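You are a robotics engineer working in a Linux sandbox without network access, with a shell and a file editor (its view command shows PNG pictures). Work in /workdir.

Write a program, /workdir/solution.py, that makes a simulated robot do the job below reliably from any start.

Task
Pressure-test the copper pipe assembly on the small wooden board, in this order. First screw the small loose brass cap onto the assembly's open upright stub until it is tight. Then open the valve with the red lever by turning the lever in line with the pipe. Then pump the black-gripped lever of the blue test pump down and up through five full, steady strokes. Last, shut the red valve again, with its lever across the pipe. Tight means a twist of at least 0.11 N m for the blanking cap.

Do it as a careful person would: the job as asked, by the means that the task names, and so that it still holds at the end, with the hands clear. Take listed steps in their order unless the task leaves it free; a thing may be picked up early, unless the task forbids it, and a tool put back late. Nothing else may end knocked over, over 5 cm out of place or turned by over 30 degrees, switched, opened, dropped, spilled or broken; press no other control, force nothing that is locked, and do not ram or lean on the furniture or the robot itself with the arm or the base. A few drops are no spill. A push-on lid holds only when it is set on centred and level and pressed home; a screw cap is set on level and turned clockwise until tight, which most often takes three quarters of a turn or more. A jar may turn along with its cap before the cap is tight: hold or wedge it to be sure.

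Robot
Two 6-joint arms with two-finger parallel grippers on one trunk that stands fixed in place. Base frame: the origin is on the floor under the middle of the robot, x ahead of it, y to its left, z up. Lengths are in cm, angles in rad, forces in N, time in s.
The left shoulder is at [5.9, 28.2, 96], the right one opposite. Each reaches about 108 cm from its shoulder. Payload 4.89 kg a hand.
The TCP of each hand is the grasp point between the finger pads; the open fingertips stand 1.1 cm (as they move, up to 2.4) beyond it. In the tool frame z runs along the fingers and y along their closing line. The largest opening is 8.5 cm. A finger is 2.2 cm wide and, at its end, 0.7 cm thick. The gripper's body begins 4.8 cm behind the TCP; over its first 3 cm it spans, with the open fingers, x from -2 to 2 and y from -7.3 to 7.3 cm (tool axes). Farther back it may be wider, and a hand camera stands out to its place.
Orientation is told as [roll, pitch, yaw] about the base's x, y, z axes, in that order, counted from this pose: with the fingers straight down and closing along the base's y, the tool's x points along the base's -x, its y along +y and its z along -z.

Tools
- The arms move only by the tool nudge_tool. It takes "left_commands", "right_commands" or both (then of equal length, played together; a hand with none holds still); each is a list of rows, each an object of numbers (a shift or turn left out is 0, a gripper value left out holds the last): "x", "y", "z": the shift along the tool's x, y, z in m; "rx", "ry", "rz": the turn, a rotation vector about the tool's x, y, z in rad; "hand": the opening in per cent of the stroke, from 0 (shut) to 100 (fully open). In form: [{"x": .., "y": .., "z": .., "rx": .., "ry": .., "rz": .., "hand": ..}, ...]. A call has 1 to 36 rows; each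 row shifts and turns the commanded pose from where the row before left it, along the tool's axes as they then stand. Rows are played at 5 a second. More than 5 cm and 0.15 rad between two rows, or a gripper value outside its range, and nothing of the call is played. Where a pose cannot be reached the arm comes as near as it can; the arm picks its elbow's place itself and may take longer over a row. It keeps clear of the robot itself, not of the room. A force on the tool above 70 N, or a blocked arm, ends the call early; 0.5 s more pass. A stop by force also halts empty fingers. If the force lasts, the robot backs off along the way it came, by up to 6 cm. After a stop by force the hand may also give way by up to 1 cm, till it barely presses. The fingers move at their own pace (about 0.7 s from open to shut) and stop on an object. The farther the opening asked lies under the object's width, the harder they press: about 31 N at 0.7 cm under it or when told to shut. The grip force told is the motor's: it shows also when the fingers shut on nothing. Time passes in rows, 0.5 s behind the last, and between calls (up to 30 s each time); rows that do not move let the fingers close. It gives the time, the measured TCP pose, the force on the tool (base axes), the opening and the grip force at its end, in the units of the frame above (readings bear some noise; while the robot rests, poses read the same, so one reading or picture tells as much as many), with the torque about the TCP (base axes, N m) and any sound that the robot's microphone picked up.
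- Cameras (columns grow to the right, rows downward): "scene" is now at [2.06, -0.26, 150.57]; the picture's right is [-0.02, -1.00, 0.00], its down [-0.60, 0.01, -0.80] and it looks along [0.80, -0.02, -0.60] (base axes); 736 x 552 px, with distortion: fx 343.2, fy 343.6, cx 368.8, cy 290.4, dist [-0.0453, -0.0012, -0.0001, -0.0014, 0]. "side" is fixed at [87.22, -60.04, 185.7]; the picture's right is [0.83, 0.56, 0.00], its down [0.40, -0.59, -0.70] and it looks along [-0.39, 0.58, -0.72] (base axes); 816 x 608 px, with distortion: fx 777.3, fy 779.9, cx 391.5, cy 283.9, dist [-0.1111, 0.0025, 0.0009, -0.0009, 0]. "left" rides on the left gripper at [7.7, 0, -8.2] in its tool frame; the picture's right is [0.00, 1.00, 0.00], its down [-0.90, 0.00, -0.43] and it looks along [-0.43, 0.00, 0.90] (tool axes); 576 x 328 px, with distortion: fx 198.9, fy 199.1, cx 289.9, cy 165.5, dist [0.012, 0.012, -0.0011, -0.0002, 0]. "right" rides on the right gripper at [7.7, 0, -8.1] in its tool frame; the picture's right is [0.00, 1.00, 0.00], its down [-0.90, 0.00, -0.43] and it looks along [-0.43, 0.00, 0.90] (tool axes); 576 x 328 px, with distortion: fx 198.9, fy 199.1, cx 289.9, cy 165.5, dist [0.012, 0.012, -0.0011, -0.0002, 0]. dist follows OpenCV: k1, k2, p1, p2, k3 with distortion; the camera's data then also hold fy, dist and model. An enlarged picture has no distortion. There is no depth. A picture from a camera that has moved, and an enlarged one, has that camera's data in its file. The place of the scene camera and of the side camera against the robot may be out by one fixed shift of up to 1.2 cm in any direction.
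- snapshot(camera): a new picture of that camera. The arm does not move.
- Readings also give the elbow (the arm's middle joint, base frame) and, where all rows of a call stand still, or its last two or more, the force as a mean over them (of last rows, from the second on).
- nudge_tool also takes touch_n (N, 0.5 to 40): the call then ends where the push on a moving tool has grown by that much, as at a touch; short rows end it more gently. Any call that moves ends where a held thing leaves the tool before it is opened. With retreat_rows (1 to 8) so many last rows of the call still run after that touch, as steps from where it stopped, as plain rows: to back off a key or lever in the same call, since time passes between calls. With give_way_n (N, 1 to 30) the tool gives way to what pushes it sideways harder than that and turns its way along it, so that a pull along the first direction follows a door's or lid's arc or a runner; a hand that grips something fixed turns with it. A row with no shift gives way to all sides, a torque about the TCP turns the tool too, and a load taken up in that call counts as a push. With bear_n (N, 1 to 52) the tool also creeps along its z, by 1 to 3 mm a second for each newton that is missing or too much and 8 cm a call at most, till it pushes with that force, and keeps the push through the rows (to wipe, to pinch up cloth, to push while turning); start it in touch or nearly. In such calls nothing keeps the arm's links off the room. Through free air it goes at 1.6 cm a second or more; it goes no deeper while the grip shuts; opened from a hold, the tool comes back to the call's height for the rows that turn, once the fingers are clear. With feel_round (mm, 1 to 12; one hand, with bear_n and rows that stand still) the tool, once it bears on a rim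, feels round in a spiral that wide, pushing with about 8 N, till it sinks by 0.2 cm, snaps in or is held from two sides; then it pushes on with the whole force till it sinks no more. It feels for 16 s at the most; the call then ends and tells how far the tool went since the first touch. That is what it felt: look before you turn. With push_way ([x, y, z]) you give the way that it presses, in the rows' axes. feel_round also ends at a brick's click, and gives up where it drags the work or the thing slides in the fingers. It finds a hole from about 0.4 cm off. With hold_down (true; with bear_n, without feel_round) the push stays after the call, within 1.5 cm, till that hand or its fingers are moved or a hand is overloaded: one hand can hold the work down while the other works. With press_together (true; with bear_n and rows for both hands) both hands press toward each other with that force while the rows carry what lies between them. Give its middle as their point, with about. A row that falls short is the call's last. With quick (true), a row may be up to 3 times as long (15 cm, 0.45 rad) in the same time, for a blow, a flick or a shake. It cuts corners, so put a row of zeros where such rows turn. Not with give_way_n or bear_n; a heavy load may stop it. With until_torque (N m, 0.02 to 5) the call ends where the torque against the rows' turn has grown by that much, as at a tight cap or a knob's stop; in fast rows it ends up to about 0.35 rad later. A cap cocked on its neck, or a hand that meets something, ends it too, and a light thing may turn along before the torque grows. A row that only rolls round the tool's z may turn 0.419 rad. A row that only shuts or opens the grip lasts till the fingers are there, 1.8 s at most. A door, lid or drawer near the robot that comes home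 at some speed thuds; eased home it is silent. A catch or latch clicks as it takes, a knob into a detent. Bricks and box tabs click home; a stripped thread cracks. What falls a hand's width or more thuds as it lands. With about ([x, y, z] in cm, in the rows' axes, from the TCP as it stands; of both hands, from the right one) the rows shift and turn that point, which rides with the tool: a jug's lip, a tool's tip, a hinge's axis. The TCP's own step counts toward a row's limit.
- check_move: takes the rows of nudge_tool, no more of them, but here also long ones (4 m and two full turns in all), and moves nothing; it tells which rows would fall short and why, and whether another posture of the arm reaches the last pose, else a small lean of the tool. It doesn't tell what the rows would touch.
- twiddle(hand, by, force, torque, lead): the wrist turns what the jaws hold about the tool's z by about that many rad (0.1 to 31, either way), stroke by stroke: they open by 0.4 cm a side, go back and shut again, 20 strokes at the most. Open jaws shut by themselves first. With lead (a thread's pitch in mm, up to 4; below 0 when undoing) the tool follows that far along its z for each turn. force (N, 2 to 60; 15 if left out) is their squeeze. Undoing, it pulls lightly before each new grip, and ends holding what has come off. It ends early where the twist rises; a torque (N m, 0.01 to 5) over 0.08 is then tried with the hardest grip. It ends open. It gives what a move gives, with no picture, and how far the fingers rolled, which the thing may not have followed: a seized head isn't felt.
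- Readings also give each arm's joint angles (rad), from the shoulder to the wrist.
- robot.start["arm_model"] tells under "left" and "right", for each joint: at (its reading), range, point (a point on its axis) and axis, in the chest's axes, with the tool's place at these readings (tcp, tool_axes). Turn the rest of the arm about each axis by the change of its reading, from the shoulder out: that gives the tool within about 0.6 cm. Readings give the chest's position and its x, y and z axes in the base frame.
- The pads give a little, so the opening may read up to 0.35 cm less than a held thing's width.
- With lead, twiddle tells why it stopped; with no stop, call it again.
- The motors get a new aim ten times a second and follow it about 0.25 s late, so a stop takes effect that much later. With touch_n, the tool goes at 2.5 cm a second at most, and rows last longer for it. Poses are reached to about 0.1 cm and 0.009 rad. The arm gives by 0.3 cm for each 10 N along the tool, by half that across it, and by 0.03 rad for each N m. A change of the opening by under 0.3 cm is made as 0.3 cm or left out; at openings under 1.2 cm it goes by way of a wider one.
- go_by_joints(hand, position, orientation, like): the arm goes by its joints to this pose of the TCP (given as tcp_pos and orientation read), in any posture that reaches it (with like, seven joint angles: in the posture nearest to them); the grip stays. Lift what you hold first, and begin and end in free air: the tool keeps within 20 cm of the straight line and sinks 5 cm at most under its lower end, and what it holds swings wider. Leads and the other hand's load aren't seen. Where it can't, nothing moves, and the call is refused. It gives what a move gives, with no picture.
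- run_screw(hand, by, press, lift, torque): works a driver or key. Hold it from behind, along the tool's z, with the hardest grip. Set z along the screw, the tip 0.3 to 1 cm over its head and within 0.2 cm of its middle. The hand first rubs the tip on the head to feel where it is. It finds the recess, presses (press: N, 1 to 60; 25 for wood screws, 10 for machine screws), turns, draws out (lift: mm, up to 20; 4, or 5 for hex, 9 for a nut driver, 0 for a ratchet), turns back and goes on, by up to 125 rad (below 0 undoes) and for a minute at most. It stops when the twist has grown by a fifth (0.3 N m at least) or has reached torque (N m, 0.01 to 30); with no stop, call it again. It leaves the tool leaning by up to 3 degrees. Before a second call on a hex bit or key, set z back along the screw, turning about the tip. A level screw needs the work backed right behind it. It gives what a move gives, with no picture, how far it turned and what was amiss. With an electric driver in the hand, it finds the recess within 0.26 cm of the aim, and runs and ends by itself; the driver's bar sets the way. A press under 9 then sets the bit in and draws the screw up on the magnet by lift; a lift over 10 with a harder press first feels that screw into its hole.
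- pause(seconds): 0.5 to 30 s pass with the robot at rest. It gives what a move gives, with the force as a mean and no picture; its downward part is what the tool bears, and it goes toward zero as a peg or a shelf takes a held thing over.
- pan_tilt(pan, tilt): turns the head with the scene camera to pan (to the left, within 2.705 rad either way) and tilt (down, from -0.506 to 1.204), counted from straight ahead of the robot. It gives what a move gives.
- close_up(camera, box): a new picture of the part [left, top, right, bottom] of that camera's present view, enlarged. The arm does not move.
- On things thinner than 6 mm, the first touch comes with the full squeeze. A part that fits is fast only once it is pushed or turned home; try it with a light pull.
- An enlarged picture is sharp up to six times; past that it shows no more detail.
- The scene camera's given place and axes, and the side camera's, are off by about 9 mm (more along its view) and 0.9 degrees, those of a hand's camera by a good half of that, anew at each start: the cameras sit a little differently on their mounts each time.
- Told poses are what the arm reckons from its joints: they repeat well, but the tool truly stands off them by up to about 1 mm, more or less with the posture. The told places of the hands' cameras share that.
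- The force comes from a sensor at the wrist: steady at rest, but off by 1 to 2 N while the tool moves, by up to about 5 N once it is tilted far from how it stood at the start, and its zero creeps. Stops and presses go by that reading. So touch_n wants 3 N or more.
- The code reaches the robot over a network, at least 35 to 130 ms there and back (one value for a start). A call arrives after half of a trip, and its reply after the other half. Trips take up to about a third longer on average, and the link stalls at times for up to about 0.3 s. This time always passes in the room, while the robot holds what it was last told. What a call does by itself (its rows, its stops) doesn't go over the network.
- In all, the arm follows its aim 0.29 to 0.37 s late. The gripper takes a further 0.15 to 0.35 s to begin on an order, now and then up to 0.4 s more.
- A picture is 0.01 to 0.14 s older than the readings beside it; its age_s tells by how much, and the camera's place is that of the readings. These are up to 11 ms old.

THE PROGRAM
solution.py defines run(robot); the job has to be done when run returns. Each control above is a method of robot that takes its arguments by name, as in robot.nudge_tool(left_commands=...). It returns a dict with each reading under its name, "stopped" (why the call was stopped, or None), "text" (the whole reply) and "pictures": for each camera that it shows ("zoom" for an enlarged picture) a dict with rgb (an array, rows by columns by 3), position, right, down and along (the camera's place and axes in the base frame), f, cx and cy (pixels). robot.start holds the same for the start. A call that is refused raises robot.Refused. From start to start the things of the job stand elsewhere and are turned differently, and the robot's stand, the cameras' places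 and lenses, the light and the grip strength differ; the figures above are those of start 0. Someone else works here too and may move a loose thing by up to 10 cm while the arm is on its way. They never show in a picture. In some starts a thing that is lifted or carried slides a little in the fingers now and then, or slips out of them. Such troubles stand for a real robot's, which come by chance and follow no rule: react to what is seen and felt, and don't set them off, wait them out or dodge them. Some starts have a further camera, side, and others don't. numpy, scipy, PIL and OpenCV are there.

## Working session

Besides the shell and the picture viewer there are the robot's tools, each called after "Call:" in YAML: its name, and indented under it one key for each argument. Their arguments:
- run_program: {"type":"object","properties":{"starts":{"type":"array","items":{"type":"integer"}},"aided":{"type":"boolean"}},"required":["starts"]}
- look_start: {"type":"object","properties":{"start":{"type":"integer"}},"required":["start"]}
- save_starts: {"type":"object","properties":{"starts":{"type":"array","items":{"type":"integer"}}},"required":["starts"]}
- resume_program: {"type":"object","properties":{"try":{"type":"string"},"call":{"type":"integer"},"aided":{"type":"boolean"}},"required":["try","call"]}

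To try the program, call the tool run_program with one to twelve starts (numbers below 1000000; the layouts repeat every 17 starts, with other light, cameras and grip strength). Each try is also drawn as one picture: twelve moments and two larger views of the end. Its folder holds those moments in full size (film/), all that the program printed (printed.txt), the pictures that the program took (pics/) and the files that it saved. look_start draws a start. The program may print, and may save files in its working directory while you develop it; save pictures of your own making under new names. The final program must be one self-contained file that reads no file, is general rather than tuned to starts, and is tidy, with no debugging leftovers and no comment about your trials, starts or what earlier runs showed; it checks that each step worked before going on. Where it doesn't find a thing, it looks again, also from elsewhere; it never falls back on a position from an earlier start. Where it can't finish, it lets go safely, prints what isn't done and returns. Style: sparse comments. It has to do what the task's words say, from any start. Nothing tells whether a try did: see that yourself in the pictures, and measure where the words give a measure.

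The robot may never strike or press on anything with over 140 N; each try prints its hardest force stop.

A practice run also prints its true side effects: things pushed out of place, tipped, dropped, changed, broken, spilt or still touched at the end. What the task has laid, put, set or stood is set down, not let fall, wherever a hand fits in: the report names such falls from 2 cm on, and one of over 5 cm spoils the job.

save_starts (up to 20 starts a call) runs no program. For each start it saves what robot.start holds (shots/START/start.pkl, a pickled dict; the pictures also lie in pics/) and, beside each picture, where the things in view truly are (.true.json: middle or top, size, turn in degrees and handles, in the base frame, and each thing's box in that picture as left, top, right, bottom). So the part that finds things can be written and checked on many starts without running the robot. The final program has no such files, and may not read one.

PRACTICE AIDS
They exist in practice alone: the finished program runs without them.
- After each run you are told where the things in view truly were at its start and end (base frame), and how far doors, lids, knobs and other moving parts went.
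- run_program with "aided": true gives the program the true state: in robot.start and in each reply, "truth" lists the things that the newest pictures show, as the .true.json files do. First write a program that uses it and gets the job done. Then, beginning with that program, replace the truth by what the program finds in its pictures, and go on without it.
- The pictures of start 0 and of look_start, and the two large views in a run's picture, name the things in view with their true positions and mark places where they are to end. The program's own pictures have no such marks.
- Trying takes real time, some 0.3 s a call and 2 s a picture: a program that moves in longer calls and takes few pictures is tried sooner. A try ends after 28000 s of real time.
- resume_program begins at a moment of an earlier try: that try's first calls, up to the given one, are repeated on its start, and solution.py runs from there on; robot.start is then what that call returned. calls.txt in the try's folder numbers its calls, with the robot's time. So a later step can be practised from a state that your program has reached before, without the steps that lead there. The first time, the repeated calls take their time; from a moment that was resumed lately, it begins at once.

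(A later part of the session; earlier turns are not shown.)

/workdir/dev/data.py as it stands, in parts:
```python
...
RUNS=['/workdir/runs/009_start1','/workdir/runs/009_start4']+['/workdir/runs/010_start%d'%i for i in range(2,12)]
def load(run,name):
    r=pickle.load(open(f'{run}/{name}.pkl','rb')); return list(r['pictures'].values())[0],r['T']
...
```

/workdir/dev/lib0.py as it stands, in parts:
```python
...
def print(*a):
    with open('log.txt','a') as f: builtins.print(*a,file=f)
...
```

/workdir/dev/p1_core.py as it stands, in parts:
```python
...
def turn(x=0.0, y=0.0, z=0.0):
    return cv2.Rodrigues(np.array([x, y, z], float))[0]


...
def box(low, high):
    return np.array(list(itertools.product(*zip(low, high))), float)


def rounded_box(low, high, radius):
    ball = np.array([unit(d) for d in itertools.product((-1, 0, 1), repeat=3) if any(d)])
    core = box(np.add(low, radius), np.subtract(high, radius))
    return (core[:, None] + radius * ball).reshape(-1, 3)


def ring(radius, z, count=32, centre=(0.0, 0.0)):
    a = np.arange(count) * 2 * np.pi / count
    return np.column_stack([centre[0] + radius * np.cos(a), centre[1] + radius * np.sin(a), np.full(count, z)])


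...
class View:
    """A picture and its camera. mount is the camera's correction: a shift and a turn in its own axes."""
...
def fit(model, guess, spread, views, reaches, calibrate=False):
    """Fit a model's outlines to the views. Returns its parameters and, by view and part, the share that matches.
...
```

```bash
cd /workdir; cat dev/lib0.py; cat dev/collect.py; cat dev/data.py; cat dev/t1.py; cat dev/mont.py
```

```text
import numpy as np, cv2, pickle
from scipy.spatial.transform import Rotation as Rot
R0=np.diag([-1.,1.,-1.])
def RZ(a): return Rot.from_rotvec([0,0,a]).as_matrix()
def RY(a): return Rot.from_rotvec([0,a,0]).as_matrix()
def RX(a): return Rot.from_rotvec([a,0,0]).as_matrix()
import builtins
def print(*a):
    with open('log.txt','a') as f: builtins.print(*a,file=f)
def split(R):
    z=R[:,2]; ax=np.cross([0,0,-1],z); n=np.linalg.norm(ax)
    w=ax/n*np.arctan2(n,-z[2]) if n>1e-9 else np.zeros(3)
    Y=Rot.from_rotvec(-w).as_matrix()@R@R0
    return np.array([w[0],w[1],np.arctan2(Y[1,0],Y[0,0])])
def join(a): return Rot.from_rotvec([a[0],a[1],0]).as_matrix()@RZ(a[2])@R0
class B:
    def __init__(s,robot):
        s.r=robot; s.last=robot.start; s.n=0; s.cmd={h:s.pose(h) for h in('left','right')}
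    def pose(s,h):
        return np.array(s.last[h+'_tcp_pos'],float), Rot.from_euler('xyz',s.last[h+'_orientation']).as_matrix()@R0
    def rows(s,p,R,pts,hand=None):
        out=[]
        for q,Q in pts:
            d=R.T@(np.array(q)-p)/100; w=Rot.from_matrix(R.T@Q).as_rotvec()
            row=dict(zip(('x','y','z','rx','ry','rz'),map(float,[*d,*w])))
            if hand is not None: row['hand']=hand
            out.append(row); p,R=np.array(q,float),Q
        return out
    def line(s,p,R,q,Q,step=4.,ang=0.13):
        q=np.array(q,float)
        a=split(R); w=split(Q)-a
        n=max(1,int(np.ceil(max(np.linalg.norm(q-p)/step,np.linalg.norm(w)/ang))))
        return [(p+(q-p)*k/n,join(a+w*k/n)) for k in range(1,n+1)]
    def nudge(s,h,rows,**kw):
        s.last=s.r.nudge_tool(**{h+'_commands':rows},**kw)
        p,R=s.cmd[h]
        for w in rows:
            p=p+R@np.array([w.get(k,0) for k in 'xyz'])*100; R=R@Rot.from_rotvec([w.get('r'+k,0) for k in 'xyz']).as_matrix()
        s.cmd[h]=(p,R)
        if any('out of reach' in k for k in s.last): print('OUT OF REACH'); s.cmd[h]=s.pose(h)
        if s.last['stopped'] or 'bear_n' in kw or 'give_way_n' in kw: s.cmd[h]=s.pose(h)
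        return s.last
    def go(s,h,q,Q=None,hand=None,step=4.,**kw):
        p,R=s.cmd[h]
        if Q is None: Q=R
        rows=s.rows(p,R,s.line(p,R,q,Q,step),hand)
        for i in range(0,len(rows),36):
            s.nudge(h,rows[i:i+36],**kw)
            if s.last['stopped']: break
        s.show(h,q)
        return s.last
    def show(s,h,q=None):
        l=s.last
        print(l['clock'],h,None if q is None else np.round(q,2),l[h+'_tcp_pos'],l[h+'_orientation'],'F',l[h+'_ft_force'],'T',l[h+'_ft_torque'],'w',l[h+'_gripper_width'],l[h+'_finger_force'],'stop',(l['stopped'] or '')[:60], l.get('heard',''))
    def keep(s,name,rep):
        pickle.dump(rep,open(name+'.pkl','wb'))
        return rep
import numpy as np, cv2, pickle
from scipy.spatial.transform import Rotation as Rot
R0=np.diag([-1.,1.,-1.])
def RZ(a): return Rot.from_rotvec([0,0,a]).as_matrix()
def RY(a): return Rot.from_rotvec([0,a,0]).as_matrix()
def RX(a): return Rot.from_rotvec([a,0,0]).as_matrix()
import builtins
def print(*a):
    with open('log.txt','a') as f: builtins.print(*a,file=f)
def split(R):
    z=R[:,2]; ax=np.cross([0,0,-1],z); n=np.linalg.norm(ax)
    w=ax/n*np.arctan2(n,-z[2]) if n>1e-9 else np.zeros(3)
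    Y=Rot.from_rotvec(-w).as_matrix()@R@R0
    return np.array([w[0],w[1],np.arctan2(Y[1,0],Y[0,0])])
def join(a): return Rot.from_rotvec([a[0],a[1],0]).as_matrix()@RZ(a[2])@R0
class B:
    def __init__(s,robot):
        s.r=robot; s.last=robot.start; s.n=0; s.cmd={h:s.pose(h) for h in('left','right')}
    def pose(s,h):
        return np.array(s.last[h+'_tcp_pos'],float), Rot.from_euler('xyz',s.last[h+'_orientation']).as_matrix()@R0
    def rows(s,p,R,pts,hand=None):
        out=[]
        for q,Q in pts:
            d=R.T@(np.array(q)-p)/100; w=Rot.from_matrix(R.T@Q).as_rotvec()
            row=dict(zip(('x','y','z','rx','ry','rz'),map(float,[*d,*w])))
            if hand is not None: row['hand']=hand
            out.append(row); p,R=np.array(q,float),Q
        return out
    def line(s,p,R,q,Q,step=4.,ang=0.13):
        q=np.array(q,float)
        a=split(R); w=split(Q)-a
        n=max(1,int(np.ceil(max(np.linalg.norm(q-p)/step,np.linalg.norm(w)/ang))))
        return [(p+(q-p)*k/n,join(a+w*k/n)) for k in range(1,n+1)]
    def nudge(s,h,rows,**kw):
        s.last=s.r.nudge_tool(**{h+'_commands':rows},**kw)
        p,R=s.cmd[h]
        for w in rows:
            p=p+R@np.array([w.get(k,0) for k in 'xyz'])*100; R=R@Rot.from_rotvec([w.get('r'+k,0) for k in 'xyz']).as_matrix()
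        s.cmd[h]=(p,R)
        if any('out of reach' in k for k in s.last): print('OUT OF REACH'); s.cmd[h]=s.pose(h)
        if s.last['stopped'] or 'bear_n' in kw or 'give_way_n' in kw: s.cmd[h]=s.pose(h)
        return s.last
    def go(s,h,q,Q=None,hand=None,step=4.,**kw):
        p,R=s.cmd[h]
        if Q is None: Q=R
        rows=s.rows(p,R,s.line(p,R,q,Q,step),hand)
        for i in range(0,len(rows),36):
            s.nudge(h,rows[i:i+36],**kw)
            if s.last['stopped']: break
        s.show(h,q)
        return s.last
    def show(s,h,q=None):
        l=s.last
        print(l['clock'],h,None if q is None else np.round(q,2),l[h+'_tcp_pos'],l[h+'_orientation'],'F',l[h+'_ft_force'],'T',l[h+'_ft_torque'],'w',l[h+'_gripper_width'],l[h+'_finger_force'],'stop',(l['stopped'] or '')[:60], l.get('heard',''))
    def keep(s,name,rep):
        pickle.dump(rep,open(name+'.pkl','wb'))
        return rep
CAM=np.array([7.7,0,-8.15]); AIM=np.array([-0.22,0,0.975])
def K(p): return np.array([[p['f'],0,p['cx']],[0,p.get('fy',p['f']),p['cy']],[0,0,1.]])
def proj(p,P):
    P=np.atleast_2d(P)-p['position']; C=np.stack([P@p['right'],P@p['down'],P@p['along']],1)
    return cv2.projectPoints(C,np.zeros(3),np.zeros(3),K(p),np.array(p.get('dist',np.zeros(5)),float))[0][:,0]
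def run(robot):
    b=B(robot); rng=np.random.default_rng()
    base=dict(robot.start['pictures'])
    T={}
    def upd(r):
        for t in r.get('truth',[]):
            if t['name']=='blanking cap' and (t['name'] not in T or np.abs(np.array(t['centre'])-T[t['name']]['centre']).max()>0.05 or t['tilt']!=0):
                print('      cap',b.last['clock'],t['centre'],t['yaw'],t['tilt'],'rel',np.round(b.pose('left')[1].T@(t['centre']-b.pose('left')[0]),2))
            T[t['name']]=t
    upd(robot.start)
    def shot(name,cam,pts=None,m=1.15):
        if pts is None:
            r=robot.snapshot(camera=cam); base[cam]=r['pictures'][cam]
        else:
            p=dict(base[cam]); H,W=p['rgb'].shape[:2]
            if cam in('left','right'):
                q,R=b.pose(cam); p.update(position=q+R@CAM,right=R@[0,1,0],down=R@[-.903,0,-.43],along=R@[-.43,0,.903])
            uv=proj(p,pts); c=(uv.min(0)+uv.max(0))/2; w=min(W,max(np.ptp(uv[:,0])*m,np.ptp(uv[:,1])*m*W/H,W/6)); h=w*H/W
            l=np.clip(c[0]-w/2,0,W-w); t=np.clip(c[1]-h/2,0,H-h)
            r=robot.close_up(camera=cam,box=[int(l),int(t),int(l+w),int(t+h)])
        upd(r); r['T']=dict(T); b.keep(name,r)
    def cube(c,a,bb=None,cc=None):
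        bb=bb or a; cc=cc or a
        return np.array(c)+np.array([[i*a,j*bb,k*cc] for i in(-1,1) for j in(-1,1) for k in(-1,1)])
    def leanR(h,t,a,side=0):
        d=np.array([6,35 if h=='left' else -35,0])-t; d[2]=0; d=RZ(np.radians(side))@d/np.linalg.norm(d)
        return Rot.from_rotvec(np.cross([0,0,1],d)*np.radians(a)).as_matrix()
    def view(h,t,d,yaw,lean=(0,0),hand=100):
        R=leanR(h,t,*lean)@RZ(np.radians(yaw))@R0
        b.go(h,t+rng.normal(0,.3,3)-R@(AIM*d+CAM),R,hand=hand)
    piv=np.array(T['test line valve']['pivot']); pp=np.array(T['test pump lever']['pivot']); ph=np.array(T['test pump lever']['handles'][0])
    stub=piv+[0,21,3.6]; mid=piv+[-2,10,0]
    shot('s0','scene'); 
    shot('s1','scene',cube(mid+[-4,0,-3],16,20,4))
    shot('s2','scene',cube(pp+[-15,0,-5],18,10,17))
    man=cube(mid,7,13,2)
    view('left',mid+[-4,0,0],32,0,(10,0)); shot('m0','left')
    view('left',mid,26,0,(30,0)); shot('m1','left',man)
    view('left',mid,26,-60,(15,0)); shot('m2','left',man)
    view('left',mid,26,60,(20,0)); shot('m3','left',man)
    for k,y in enumerate((90,-90)):
        b.go('left',stub+[0,0,6],RZ(np.radians(y))@R0); shot('t%d'%k,'left',cube(stub,3))
    for k in range(4):
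        b.go('left',stub+[-8,-8,9],R0); shot('c0','left')
        cap=np.array(T['blanking cap']['centre']); cy=(T['blanking cap']['yaw']+30+30)%60-30
        if abs(cy+30)<1: cy=30
        G=RZ(np.radians(cy))@R0
        b.go('left',cap+[0,0,14],G); shot('c1','left',cube(cap,5))
        if np.linalg.norm(cap-T['blanking cap']['centre'])>.3: continue
        b.go('left',cap+[0,0,6],G,hand=65); shot('c2','left',cube(cap,3))
        if np.linalg.norm(cap-T['blanking cap']['centre'])>.3: continue
        b.go('left',cap+[0,0,1.6],G,step=2); shot('c3','left',cube(cap,2.2))
        if np.linalg.norm(cap-T['blanking cap']['centre'])>.3: continue
        b.nudge('left',[{'hand':0}]); b.show('left'); shot('h0','left',cube(cap,2.2))
        G2=RZ(np.radians(120))@R0; lost=False
        for j,(q,Q) in enumerate(((cap+[0,0,3.6],G),(np.array([cap[0],stub[1],cap[2]+3.6]),G),(np.array([cap[0],stub[1],stub[2]+5]),G),(stub+[0,0,5],G),(stub+[0,0,5],G2))):
            b.go('left',q,Q,step=2); upd(b.last)
            if b.last['stopped'] or b.last['left_gripper_width']<2: lost=True; break
            if j in(2,4): shot('h%d'%(j//2),'left',cube(b.pose('left')[0]-[0,0,1.6],2.2))
        if lost:
            b.nudge('left',[{'hand':100}]); b.go('left',[*b.pose('left')[0][:2],110]); shot('lost%d'%k,'scene'); shot('lostz%d'%k,'scene',cube(T['blanking cap']['centre'],6))
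            if T['blanking cap']['tilt']>10: return
            continue
        break
    off=np.array(T['blanking cap']['centre'])-b.pose('left')[0]; off[2]=0
    b.go('left',stub-off+[0,0,5],G2)
    b.go('left',stub-off+[0,0,1],G2,step=0.3,touch_n=4); upd(b.last)
    for k in range(4):
        b.nudge('left',[{'rz':np.pi/15}]*20,bear_n=6,until_torque=0.25); b.show('left'); st=b.last['stopped']; upd(b.last)
        b.nudge('left',[{'hand':55,'z':-0.002}])
        if st: break
        b.nudge('left',[{'rz':-np.pi/9}]*12); b.nudge('left',[{'hand':0}])
    b.cmd['left']=b.pose('left')
    b.go('left',stub+[0,0,8]); b.go('left',stub+[0,0,8],R0); shot('h4','left',cube(stub,4))
    def vp(a,side=0): return piv+RZ(a)@[-5,side,0]+[0,0,2.5],leanR('left',piv,12)@RZ(a)@R0
    def valve(a0,a1,name):
        sg=np.sign(a1-a0)
        p,R=vp(np.radians(a0)); b.go('left',p-6*R[:,2],R,hand=30); b.cmd['left']=b.pose('left'); shot(name+'a','left',cube(piv,8,8,1))
        b.go('left',p,R,step=2); gap=(b.last['left_gripper_width']-1.6)/2
        b.nudge('left',b.rows(p,R,[vp(np.radians(a),-sg*gap) for a in np.linspace(a0,a1-sg*8,16)[1:]])); b.show('left')
        p,R=b.cmd['left']
        b.nudge('left',b.rows(p,R,[vp(np.radians(a),-sg*gap) for a in np.linspace(a1-sg*8,a1+sg*8,13)[1:]]),touch_n=6); b.show('left')
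        p,R=vp(np.radians(a1)); b.go('left',p,R); b.go('left',p-6*R[:,2],R); shot(name+'b','left',cube(piv,8,8,1)); print('valve',T['test line valve']['now'])
    valve(0,90,'v0')
    b.go('left',[55,28,120],R0)
    lev=np.vstack([cube(ph+[-6,0,2.5],2),cube(pp,3)]); t=ph+[6,0,-2.5]
    view('right',t,30,0,(25,0)); shot('p0','right'); shot('p3','right',lev)
    view('right',t,26,-50,(35,-35)); shot('p1','right',lev)
    view('right',t,26,50,(35,35)); shot('p2','right',lev)
    GP=RY(-np.radians(10))@R0
    def hp(a):
        Q=RY(-a); return pp+Q@(ph-pp),Q@GP
    b.go('right',ph-7*GP[:,2],GP,hand=80); b.cmd['right']=b.pose('right')
    b.go('right',ph,GP,step=2); b.nudge('right',[{'hand':0}]); b.show('right')
    for k in range(5):
        for a0,a1 in ((0,30.5),(30.5,0)):
            p,R=b.cmd['right']
            u=np.linspace(0,1,(13,17,21,26,31)[k])[1:]; u=u**3*(10-15*u+6*u*u)
            b.nudge('right',b.rows(p,R,[hp(np.radians(a0+(a1-a0)*x)) for x in u])); b.show('right')
    b.nudge('right',[{'hand':80}]); b.go('right',ph-7*GP[:,2],GP); shot('p4','right',lev); b.go('right',[45,-28,140],R0)
    shot('p5','scene',cube(pp+[0,0,4],5))
    valve(90,0,'v1')
    b.go('left',[55,28,120],R0)
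import pickle,glob,os,numpy as np,cv2
RUNS=['/workdir/runs/009_start1','/workdir/runs/009_start4']+['/workdir/runs/010_start%d'%i for i in range(2,12)]
def load(run,name):
    r=pickle.load(open(f'{run}/{name}.pkl','rb')); return list(r['pictures'].values())[0],r['T']
def draw(view,parts,scale=1,col=(0,255,0)):
    im=cv2.resize(view.rgb.clip(0,255).astype(np.uint8)[:,:,::-1],None,fx=scale,fy=scale,interpolation=cv2.INTER_CUBIC).copy()
    for part in parts:
        px=(view.project(part[0])+.5)*scale-.5
        h=cv2.convexHull(px.astype(np.float32))[:,0]
        cv2.polylines(im,[np.round(h*16).astype(np.int32)],True,col,1,cv2.LINE_AA,4)
    return im
from p1_core import *
from data import *
from mont import mont
np.set_printoptions(precision=3,suppress=True,linewidth=200)
def model(x,pose):
    L,a,hw,z0,z1,r, bx,by, sr,sz, b0,b1,c0,c1,bz=x
    lev=rounded_box((-L,-hw,z0),(a,hw,z1),r)
    parts=[(lev,red),(lev@turn(z=np.pi/2).T+[bx,by,0],blue),(ring(sr,11,centre=(0,21)),None),(np.vstack([ring(sr,11,centre=(0,21)),ring(sr,sz,centre=(0,21))]),None),(box((b0,c0,bz),(b1,c1,bz)),None)]
    return [(p+pose,c) for p,c in parts]
x0=np.array([7.5,-.3,.8,7.85,8.55,.2,-5,11,1.15,8.8,-8,6,-7,25,1.8]); res=[];ims=[]
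for run in RUNS:
    m=np.zeros(6); V=[]
    for n in ('m0','m1','m2','m3','t0','t1','v0a'):
        p,T=load(run,n); V.append(View(p,m))
    pose=np.array(T['test line valve']['pivot'])-[0,0,7.4]
    f=lambda x:model(x,pose)
    x,q=fit(lambda x:f(x)[:2],x0,np.full(15,1e-3),V,[1.5,1.5,1,.6,.4],True)
    sp=np.full(15,.3); sp[5]=.05
    x,q=fit(f,x0,sp,V,[.6,.5,.4,.3,.3,.2,.2,.15,.15],True)
    print(x,m[:3],np.degrees(m[3:]),q.mean(0)); res.append(x)
    if run==RUNS[3]: ims=[draw(v,f(x),1) for v in V[1:]]
print(np.median(res,0)); print(np.std(res,0))
mont(ims,3,576,'/workdir/pics/a.png')
import sys,pickle,cv2,numpy as np
def load(f):
    if f.endswith('.pkl'):
        r=pickle.load(open(f,'rb')); p=list(r['pictures'].values())[0] if 'pictures' in r else r
        return p['rgb'][:,:,::-1].copy()
    return cv2.imread(f)
def mont(ims,cols,W,out):
    t=[cv2.resize(i,(W,int(i.shape[0]*W/i.shape[1])),interpolation=cv2.INTER_AREA if i.shape[1]>W else cv2.INTER_CUBIC) for i in ims]
    rows=[]
    for k in range(0,len(t),cols):
        a=t[k:k+cols]; H=max(i.shape[0] for i in a)
        a=[cv2.copyMakeBorder(i,0,H-i.shape[0],0,0,0) for i in a]
        a+= [np.zeros_like(a[0])]*(cols-len(a))
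        rows.append(np.hstack(a))
    cv2.imwrite(out,np.vstack(rows))
if __name__=='__main__':
    mont([load(f) for f in sys.argv[4:]],int(sys.argv[2]),int(sys.argv[3]),sys.argv[1])
```

```bash
cd /workdir/dev; R=../runs/010_start3; python mont.py ../pics/a.png 3 576 $R/m0.pkl $R/m1.pkl $R/m2.pkl $R/m3.pkl $R/t0.pkl $R/v0a.pkl $R/c0.pkl $R/c1.pkl $R/c2.pkl $R/c3.pkl $R/h0.pkl $R/h1.pkl; python mont.py ../pics/b.png 2 736 $R/s0.pkl $R/s1.pkl $R/s2.pkl $R/p0.pkl
```

```text
(no output)
```

View /workdir/pics/a.png

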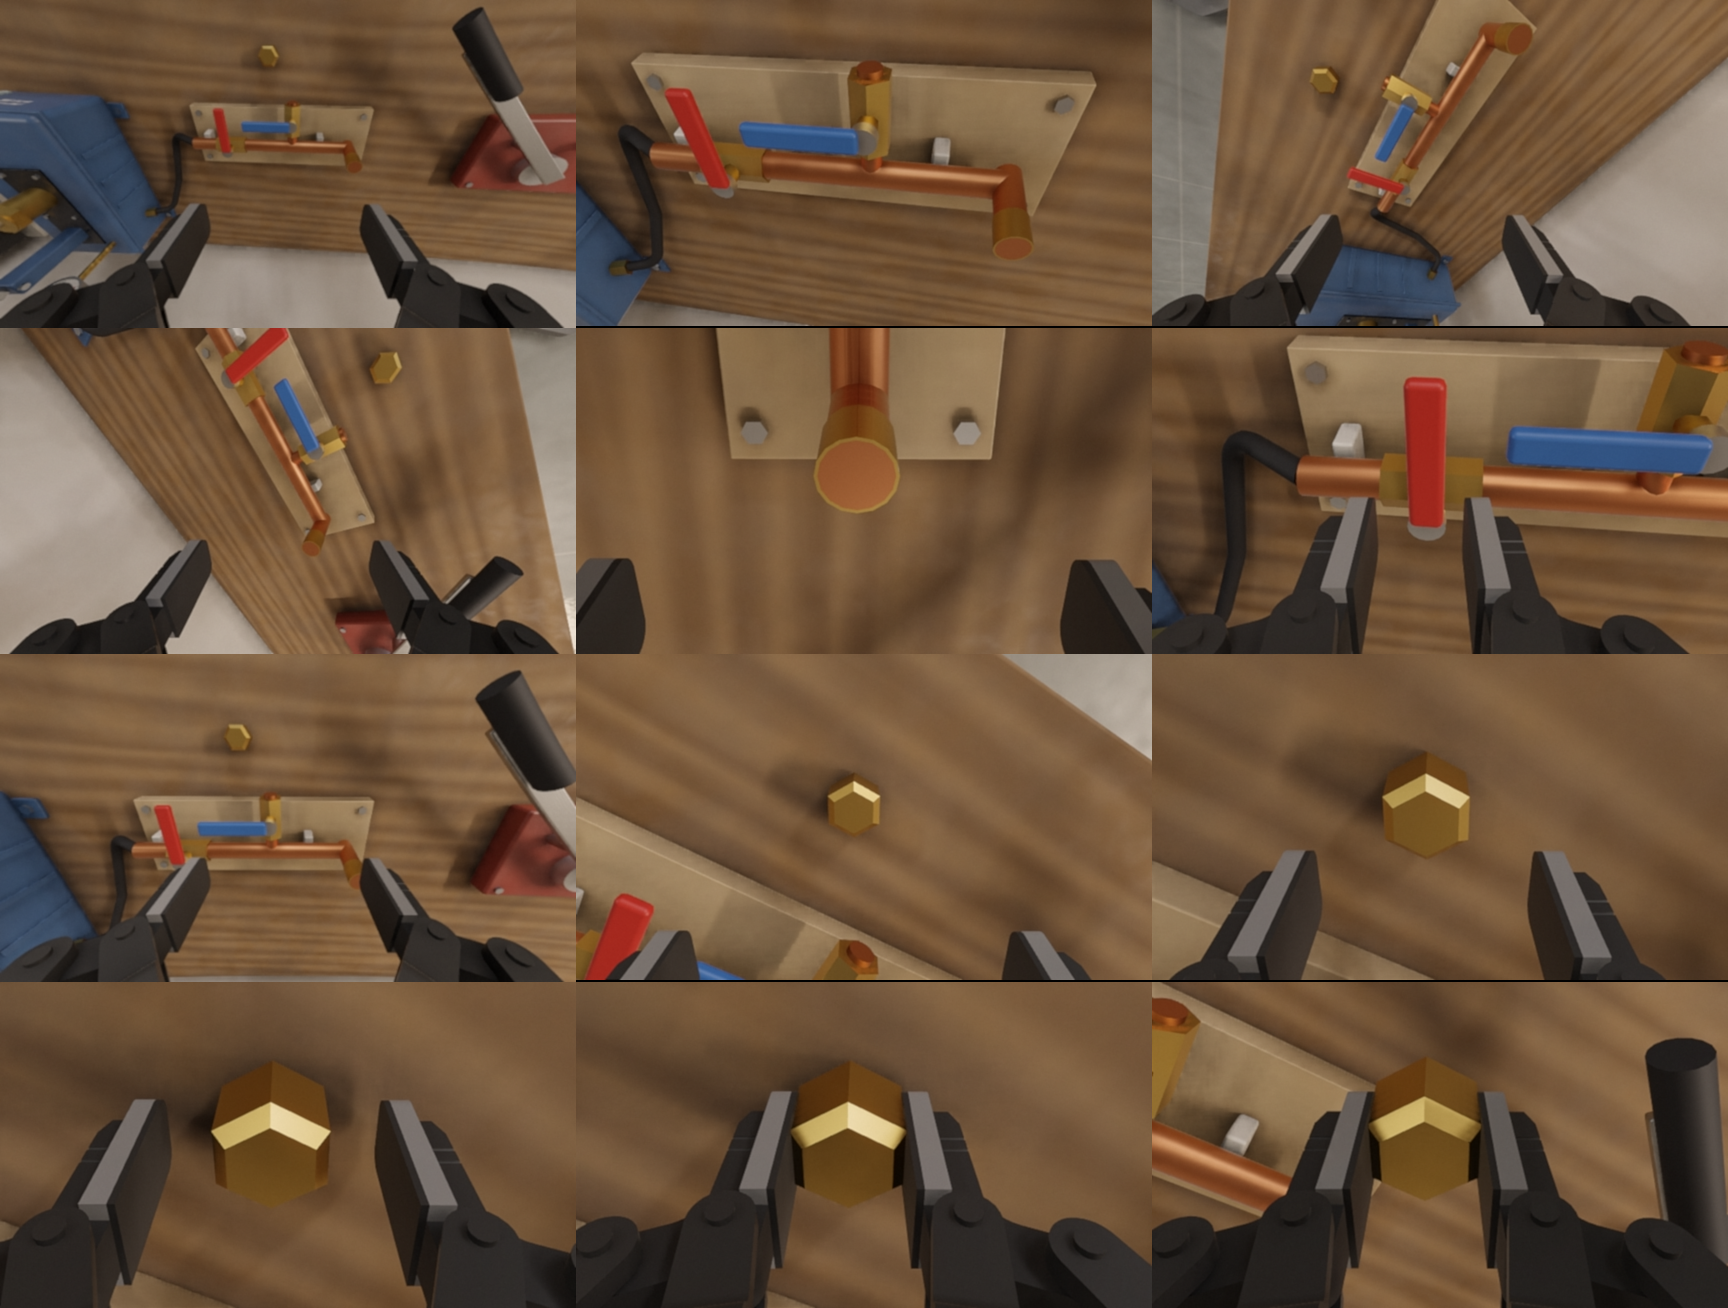

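View /workdir/pics/b.png

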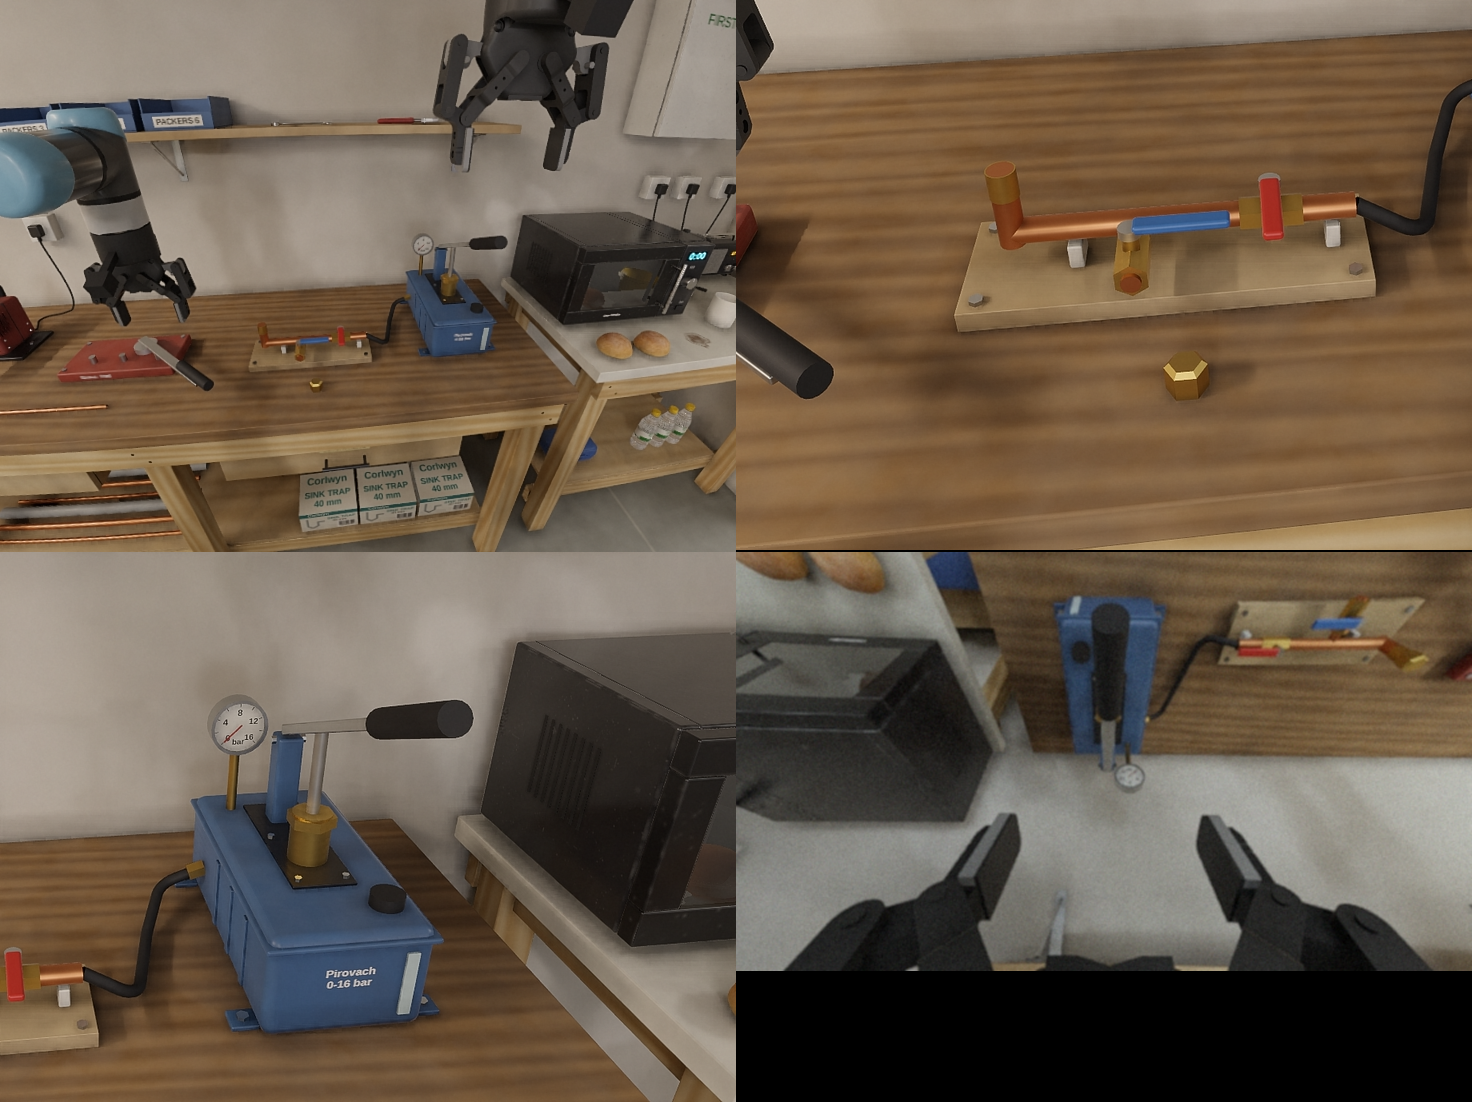

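```bash
cd /workdir/dev; sed -i 's/^x0=.*/x0=np.array([7.68,-.26,.78,7.81,8.54,.23,-5,11,1.18,8.5,-6,6,-6,26,1.8]); res=[];ims=[]/; s/\[.6,.5,.4,.3,.3,.2,.2,.15,.15\]/[1.5,1,.6,.5,.4,.3,.3,.2,.2,.15,.15]/' t1.py; sed -i 's/sp\[5\]=.05/sp[5]=.05; sp[10:14]=1/' t1.py; time python t1.py
```

```text
[ 7.749 -0.39   0.764  8.057  8.839  0.24  -5.08  10.988  1.199  8.516 -6.266  6.208 -6.128 25.003  1.591] [-0.342 -0.094 -0.557] [-0.413  0.675 -0.032] [0.651 0.714 0.716 0.705 0.504]
[ 7.679 -0.235  0.782  7.556  8.334  0.25  -4.918 11.018  1.179  8.467 -6.399  6.024 -5.953 25.127  1.636] [ 0.623 -0.27   0.349] [-0.92   0.233 -0.903] [0.621 0.59  0.701 0.711 0.517]
[ 7.752 -0.267  0.788  7.527  8.298  0.254 -4.968 11.078  1.177  8.46  -6.502  5.772 -5.811 25.022  1.914] [-0.04  -0.068 -0.401] [-0.699  0.594  0.522] [0.69  0.585 0.63  0.598 0.512]
[ 7.807 -0.445  0.758  8.131  8.917  0.234 -5.142 11.055  1.174  8.48  -6.353  6.147 -6.367 25.012  1.707] [0.347 0.264 0.284] [ 0.156  0.074 -0.413] [0.638 0.714 0.596 0.621 0.475]
[ 7.699 -0.224  0.788  7.551  8.324  0.255 -4.924 11.029  1.179  8.448 -6.469  5.863 -5.693 25.03   1.783] [ 0.636 -0.239  0.339] [-0.839  0.214 -0.907] [0.662 0.584 0.721 0.69  0.513]
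[ 7.765 -0.327  0.785  7.742  8.496  0.249 -5.021 11.067  1.187  8.481 -6.472  5.874 -5.75  25.013  1.81 ] [ 0.706  0.126 -0.959] [-0.137  0.575  0.107] [0.712 0.697 0.791 0.7   0.554]
[ 7.63  -0.267  0.775  8.042  8.802  0.247 -4.978 10.881  1.193  8.546 -6.22   6.284 -6.305 25.013  1.619] [-0.131  0.007  0.177] [-0.197  0.521 -0.431] [0.689 0.705 0.66  0.61  0.518]
[ 7.629 -0.196  0.787  7.875  8.624  0.256 -4.908 10.923  1.173  8.581 -6.233  6.228 -6.235 25.053  1.621] [-0.221  0.009 -0.033] [0.532 0.052 0.16 ] [0.703 0.714 0.601 0.61  0.525]
[ 7.612 -0.197  0.779  7.908  8.666  0.252 -4.92  10.901  1.173  8.545 -6.508  6.234 -6.172 25.037  1.627] [ 0.948  0.286 -0.159] [-0.675 -0.176 -0.701] [0.69  0.716 0.647 0.668 0.488]
[ 7.598 -0.15   0.782  7.521  8.295  0.251 -4.852 10.934  1.174  8.504 -6.79   5.888 -5.625 25.049  1.772] [ 0.016 -0.501 -0.502] [-0.024 -0.07   0.298] [0.697 0.588 0.668 0.652 0.529]
[ 7.564 -0.125  0.786  7.844  8.593  0.255 -4.854 10.856  1.174  8.579 -6.193  6.223 -6.162 25.049  1.651] [-0.069 -0.093 -0.827] [-0.393 -0.78  -0.362] [0.702 0.715 0.603 0.619 0.553]
[ 7.787 -0.324  0.788  7.759  8.523  0.264 -5.039 11.08   1.178  8.465 -6.458  5.855 -5.869 24.986  1.893] [0.132 0.336 1.07 ] [-0.443  0.385  0.338] [0.662 0.706 0.726 0.678 0.522]
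[ 7.689 -0.251  0.783  7.802  8.558  0.251 -4.946 11.003  1.178  8.492 -6.428  6.086 -6.04  25.026  1.679]
[0.079 0.091 0.009 0.21  0.21  0.008 0.085 0.078 0.008 0.045 0.161 0.181 0.243 0.034 0.108]
real	0m7.714s
user	0m7.800s
sys	0m0.076s
```

View /workdir/pics/a.png

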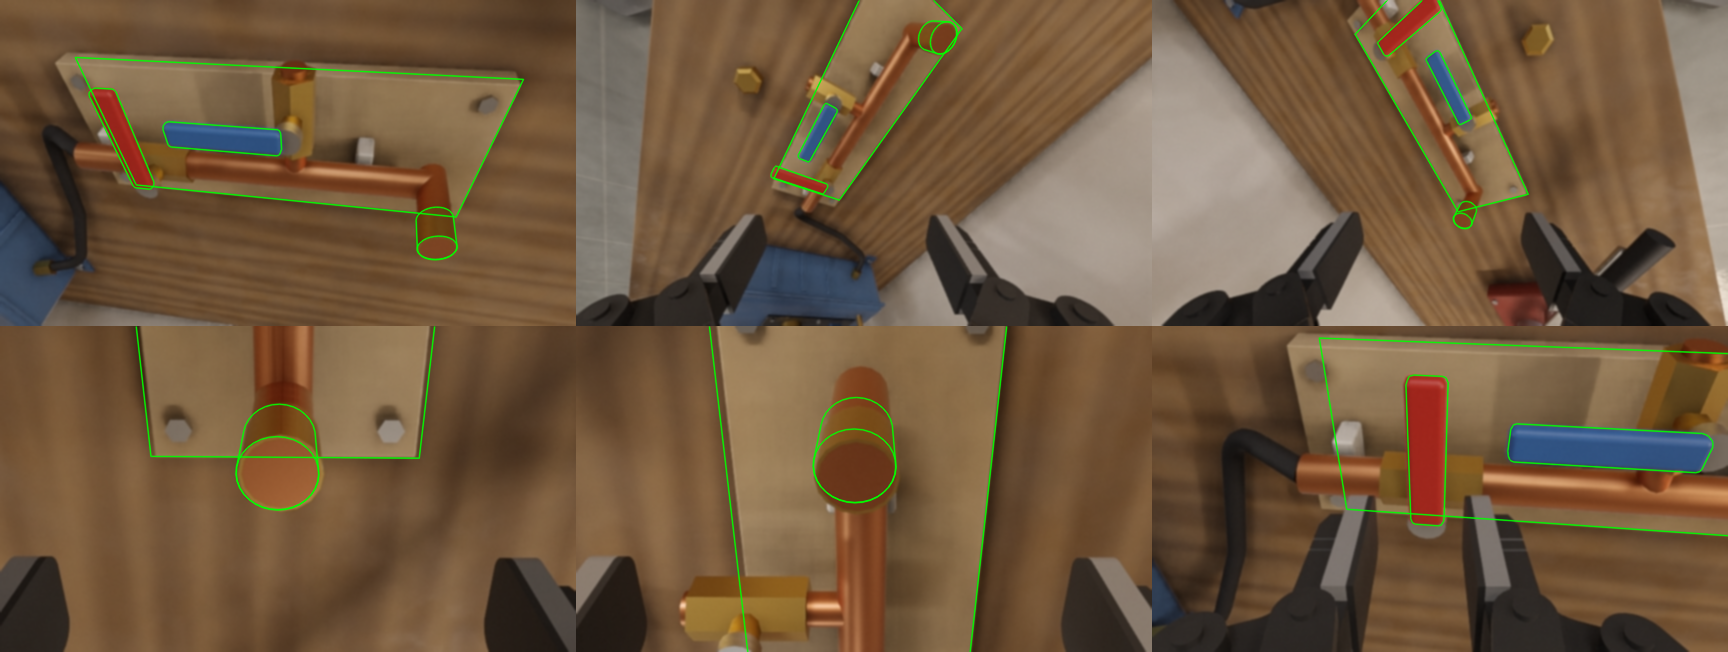

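```bash
cd /workdir/dev; sed -i 's/^x0=.*/x0=np.array([7.68,-.26,.78,7.81,8.54,.23,-5,11,1.18,8.5,-6,6,-8,25,1.8]); res=[];ims=[]/; s/box((b0,c0,bz),(b1,c1,bz))/box((b0,c0,0),(b1,c1,bz))/' t1.py;  time python t1.py
```

```text
[ 7.748 -0.389  0.762  8.024  8.814  0.239 -5.071 10.991  1.196  8.503 -5.926  5.886 -7.997 24.854  1.99 ] [-0.345 -0.1   -0.541] [-0.392  0.681  0.035] [0.653 0.714 0.751 0.713 0.605]
[ 7.674 -0.236  0.777  7.543  8.331  0.248 -4.926 11.021  1.174  8.437 -6.006  5.92  -7.815 25.081  1.727] [ 0.614 -0.246  0.34 ] [-0.832  0.296 -0.968] [0.616 0.587 0.684 0.663 0.615]
[ 7.741 -0.263  0.788  7.527  8.297  0.255 -4.973 11.07   1.172  8.423 -6.057  5.804 -7.765 25.064  1.837] [-0.073 -0.006 -0.398] [-0.532  0.709  0.418] [0.7   0.596 0.566 0.547 0.611]
[ 7.797 -0.446  0.75   8.082  8.883  0.228 -5.126 11.049  1.171  8.468 -5.966  6.088 -8.18  24.975  1.797] [0.321 0.251 0.313] [ 0.171  0.12  -0.326] [0.629 0.706 0.586 0.625 0.592]
[ 7.692 -0.216  0.788  7.538  8.313  0.255 -4.925 11.025  1.178  8.427 -6.023  5.875 -7.822 25.055  1.769] [ 0.609 -0.225  0.326] [-0.789  0.317 -0.955] [0.671 0.586 0.705 0.648 0.632]
[ 7.757 -0.318  0.785  7.716  8.468  0.248 -5.012 11.06   1.19   8.466 -6.029  5.884 -7.896 25.032  1.778] [ 0.684  0.14  -0.944] [-0.075  0.651  0.1  ] [0.712 0.703 0.792 0.692 0.655]
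[ 7.625 -0.267  0.773  8.014  8.778  0.246 -4.965 10.879  1.191  8.549 -5.835  6.203 -8.162 24.956  1.736] [-0.126  0.002  0.201] [-0.183  0.501 -0.356] [0.689 0.705 0.611 0.582 0.591]
[ 7.627 -0.197  0.787  7.863  8.614  0.256 -4.905 10.919  1.17   8.571 -5.857  6.19  -8.089 25.029  1.666] [-0.228  0.029 -0.019] [0.604 0.063 0.18 ] [0.693 0.714 0.616 0.593 0.618]
[ 7.643 -0.226  0.778  7.925  8.689  0.252 -4.945 10.929  1.174  8.555 -5.851  6.18  -8.083 24.985  1.731] [ 0.974  0.253 -0.193] [-0.748 -0.27  -0.657] [0.69  0.714 0.644 0.644 0.615]
[ 7.597 -0.157  0.772  7.521  8.32   0.247 -4.864 10.952  1.182  8.511 -5.978  5.927 -7.829 25.086  1.735] [ 0.027 -0.499 -0.546] [-0.038 -0.054  0.254] [0.656 0.619 0.654 0.635 0.644]
[ 7.563 -0.123  0.785  7.825  8.576  0.256 -4.847 10.856  1.173  8.573 -5.803  6.194 -8.048 25.031  1.693] [-0.067 -0.096 -0.814] [-0.379 -0.787 -0.32 ] [0.702 0.714 0.596 0.613 0.63 ]
[ 7.776 -0.315  0.789  7.746  8.505  0.264 -5.033 11.069  1.175  8.438 -6.012  5.853 -7.865 24.992  1.869] [0.117 0.368 1.093] [-0.331  0.443  0.3  ] [0.662 0.706 0.684 0.665 0.568]
[ 7.683 -0.249  0.782  7.785  8.54   0.25  -4.955 11.006  1.174  8.486 -5.972  5.923 -7.946 25.03   1.752]
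[0.073 0.089 0.012 0.201 0.201 0.009 0.079 0.073 0.009 0.055 0.084 0.15  0.141 0.062 0.084]
real	0m8.055s
user	0m8.103s
sys	0m0.089s
```

View /workdir/pics/a.png

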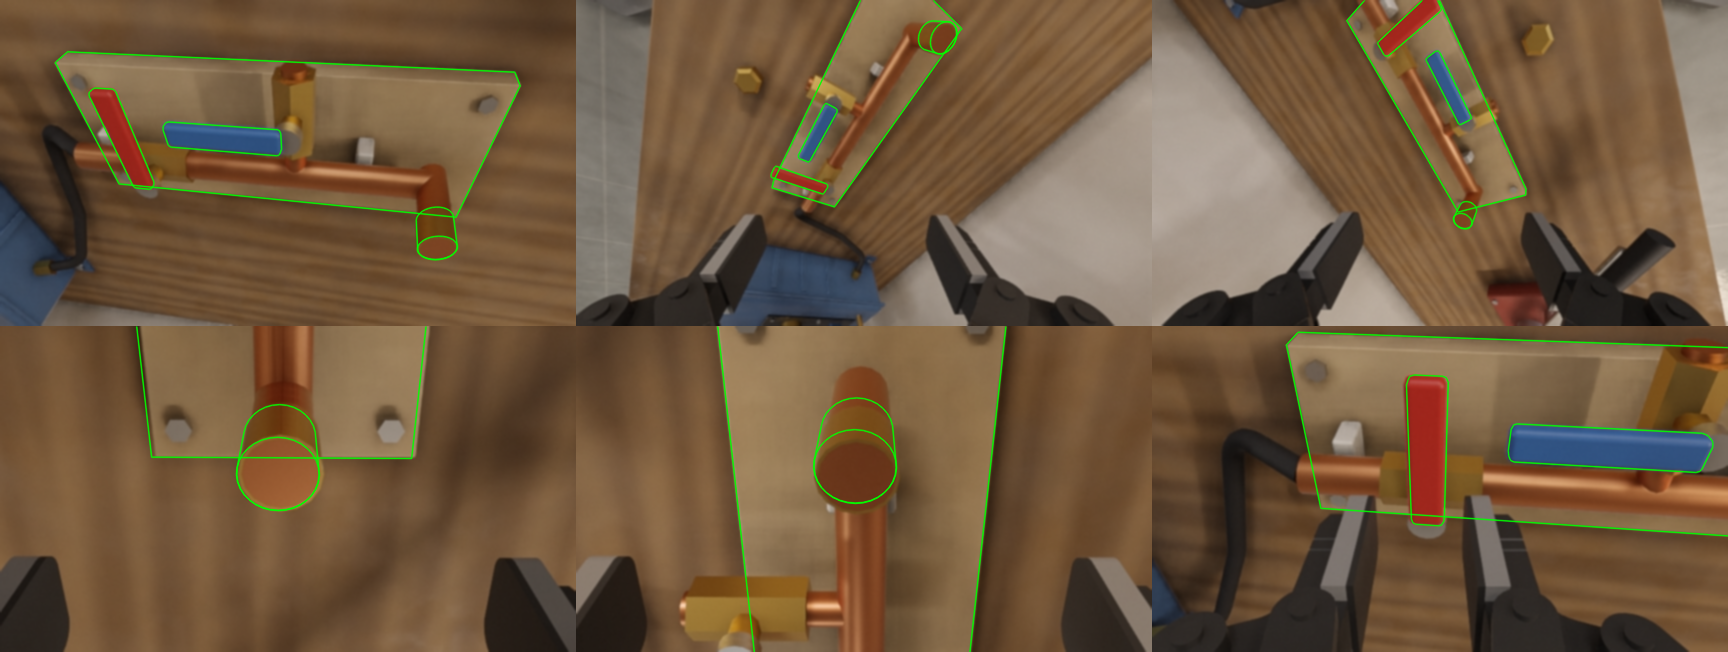

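```bash
cd /workdir/dev; cat > t2.py <<'E'
from p1_core import *
from data import *
import sys
np.set_printoptions(precision=2,suppress=True,linewidth=200)
LEV=rounded_box((-7.68,-.78,7.8),(-.25,.78,8.55),.25)
def model(x,board=True):
    parts=[(LEV@turn(z=x[4]).T,red),(LEV@turn(z=np.pi/2).T+[-5,11,0],blue),(ring(1.18,11,centre=(0,21)),None),(np.vstack([ring(1.18,11,centre=(0,21)),ring(1.18,8.5,centre=(0,21))]),None)]
    if board: parts+=[(box((-6,-8,0),(6,25,1.8)),None)]
    R=turn(z=x[3])
    return [(p@R.T+x[:3],c) for p,c in parts]
rng=np.random.default_rng(0)
for names,board in ((('m0','m1','m2','m3','t0','t1'),True),(('m0','m1','m2','m3','t0','t1'),False),(('m1','m2','m3','t0','t1'),True),(('m1','m2','m3'),True)):
  res=[]
  for run in RUNS:
    m=np.zeros(6); V=[]
    for n in names:
        p,T=load(run,n); V.append(View(p,m))
    pose=np.array(T['test line valve']['pivot'])-[0,0,7.4]
    x0=np.r_[pose+rng.normal(0,.5,3),0,0]
    x,q=fit(lambda x:model(x)[:2],x0,[2,2,2,.1,.05],V,[1.5,1.5,1,.6,.4],True)
    x,q=fit(lambda x:model(x,board),x,[2,2,2,.1,.05],V,[.8,.6,.4,.3,.3,.2,.2,.15],True)
    st=model(x)[2][0].mean(0)-pose-[0,21,11]
    res.append(np.r_[x[:3]-pose,np.degrees(x[3:]),st])
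    if len(names)==6 and board: print(res[-1],m[:3],np.degrees(m[3:]),q.mean(0))
  print(names,board,'mean',np.mean(res,0),'std',np.std(res,0))
E
python t2.py
```

```text
[-0.01 -0.11  0.05 -0.01 -0.08 -0.01 -0.11  0.05] [-0.32 -0.15 -0.51] [-0.41  0.55  0.21] [0.65 0.67 0.94 0.94 0.63]
[-0.08  0.11  0.   -0.09 -0.15 -0.05  0.11  0.  ] [ 0.7  -0.11  0.22] [-0.66  0.21 -1.05] [0.64 0.68 0.95 0.95 0.62]
[-0.1   0.14 -0.03 -0.04  0.05 -0.08  0.14 -0.03] [ 0.06  0.11 -0.5 ] [-0.42  0.56  0.23] [0.66 0.66 0.93 0.92 0.65]
[-0.03 -0.16  0.01 -0.02  0.01 -0.02 -0.16  0.01] [0.27 0.13 0.45] [ 0.11  0.07 -0.09] [0.64 0.67 0.86 0.91 0.62]
[-0.09  0.14 -0.   -0.16  0.12 -0.03  0.14 -0.  ] [ 0.69 -0.1   0.2 ] [-0.67  0.24 -1.  ] [0.64 0.66 0.94 0.93 0.65]
[-0.13  0.1   0.12 -0.21  0.25 -0.05  0.1   0.12] [ 0.75  0.26 -1.13] [-0.04  0.57  0.13] [0.67 0.66 0.95 0.91 0.67]
[ 0.09 -0.13  0.01 -0.02  0.06  0.1  -0.13  0.01] [-0.29 -0.1   0.25] [-0.28  0.66 -0.02] [0.64 0.67 0.88 0.91 0.64]
[ 0.17 -0.03 -0.04  0.07  0.16  0.15 -0.03 -0.04] [-0.27 -0.07  0.03] [0.41 0.11 0.26] [0.66 0.67 0.84 0.91 0.63]
[ 0.07 -0.06  0.06 -0.16  0.    0.13 -0.06  0.06] [ 0.93  0.27 -0.2 ] [-0.76 -0.3  -0.33] [0.64 0.67 0.86 0.93 0.65]
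[0.03 0.15 0.01 0.07 0.17 0.   0.15 0.01] [ 0.06 -0.46 -0.68] [-0.13 -0.01  0.04] [0.66 0.66 0.93 0.89 0.66]
[ 0.2  -0.   -0.01  0.08  0.19  0.17 -0.   -0.01] [-0.16 -0.12 -0.83] [-0.48 -0.64 -0.21] [0.65 0.67 0.89 0.92 0.66]
[-0.09  0.05 -0.01 -0.05  0.27 -0.07  0.05 -0.01] [0.21 0.44 1.04] [-0.18  0.31  0.26] [0.61 0.67 0.92 0.91 0.62]
('m0', 'm1', 'm2', 'm3', 't0', 't1') True mean [ 0.    0.02  0.02 -0.05  0.09  0.02  0.02  0.02] std [0.11 0.11 0.04 0.09 0.12 0.09 0.11 0.04]
('m0', 'm1', 'm2', 'm3', 't0', 't1') False mean [-0.    0.01  0.02 -0.07 -0.31  0.03  0.01  0.02] std [0.11 0.11 0.04 0.09 0.11 0.09 0.11 0.04]
('m1', 'm2', 'm3', 't0', 't1') True mean [-0.04  0.02  0.07 -0.16  0.04  0.02  0.02  0.07] std [0.1  0.11 0.04 0.11 0.13 0.09 0.11 0.04]
('m1', 'm2', 'm3') True mean [-0.03  0.04  0.18  0.11  0.16 -0.07  0.04  0.18] std [0.11 0.1  0.05 0.2  0.07 0.08 0.1  0.05]
```

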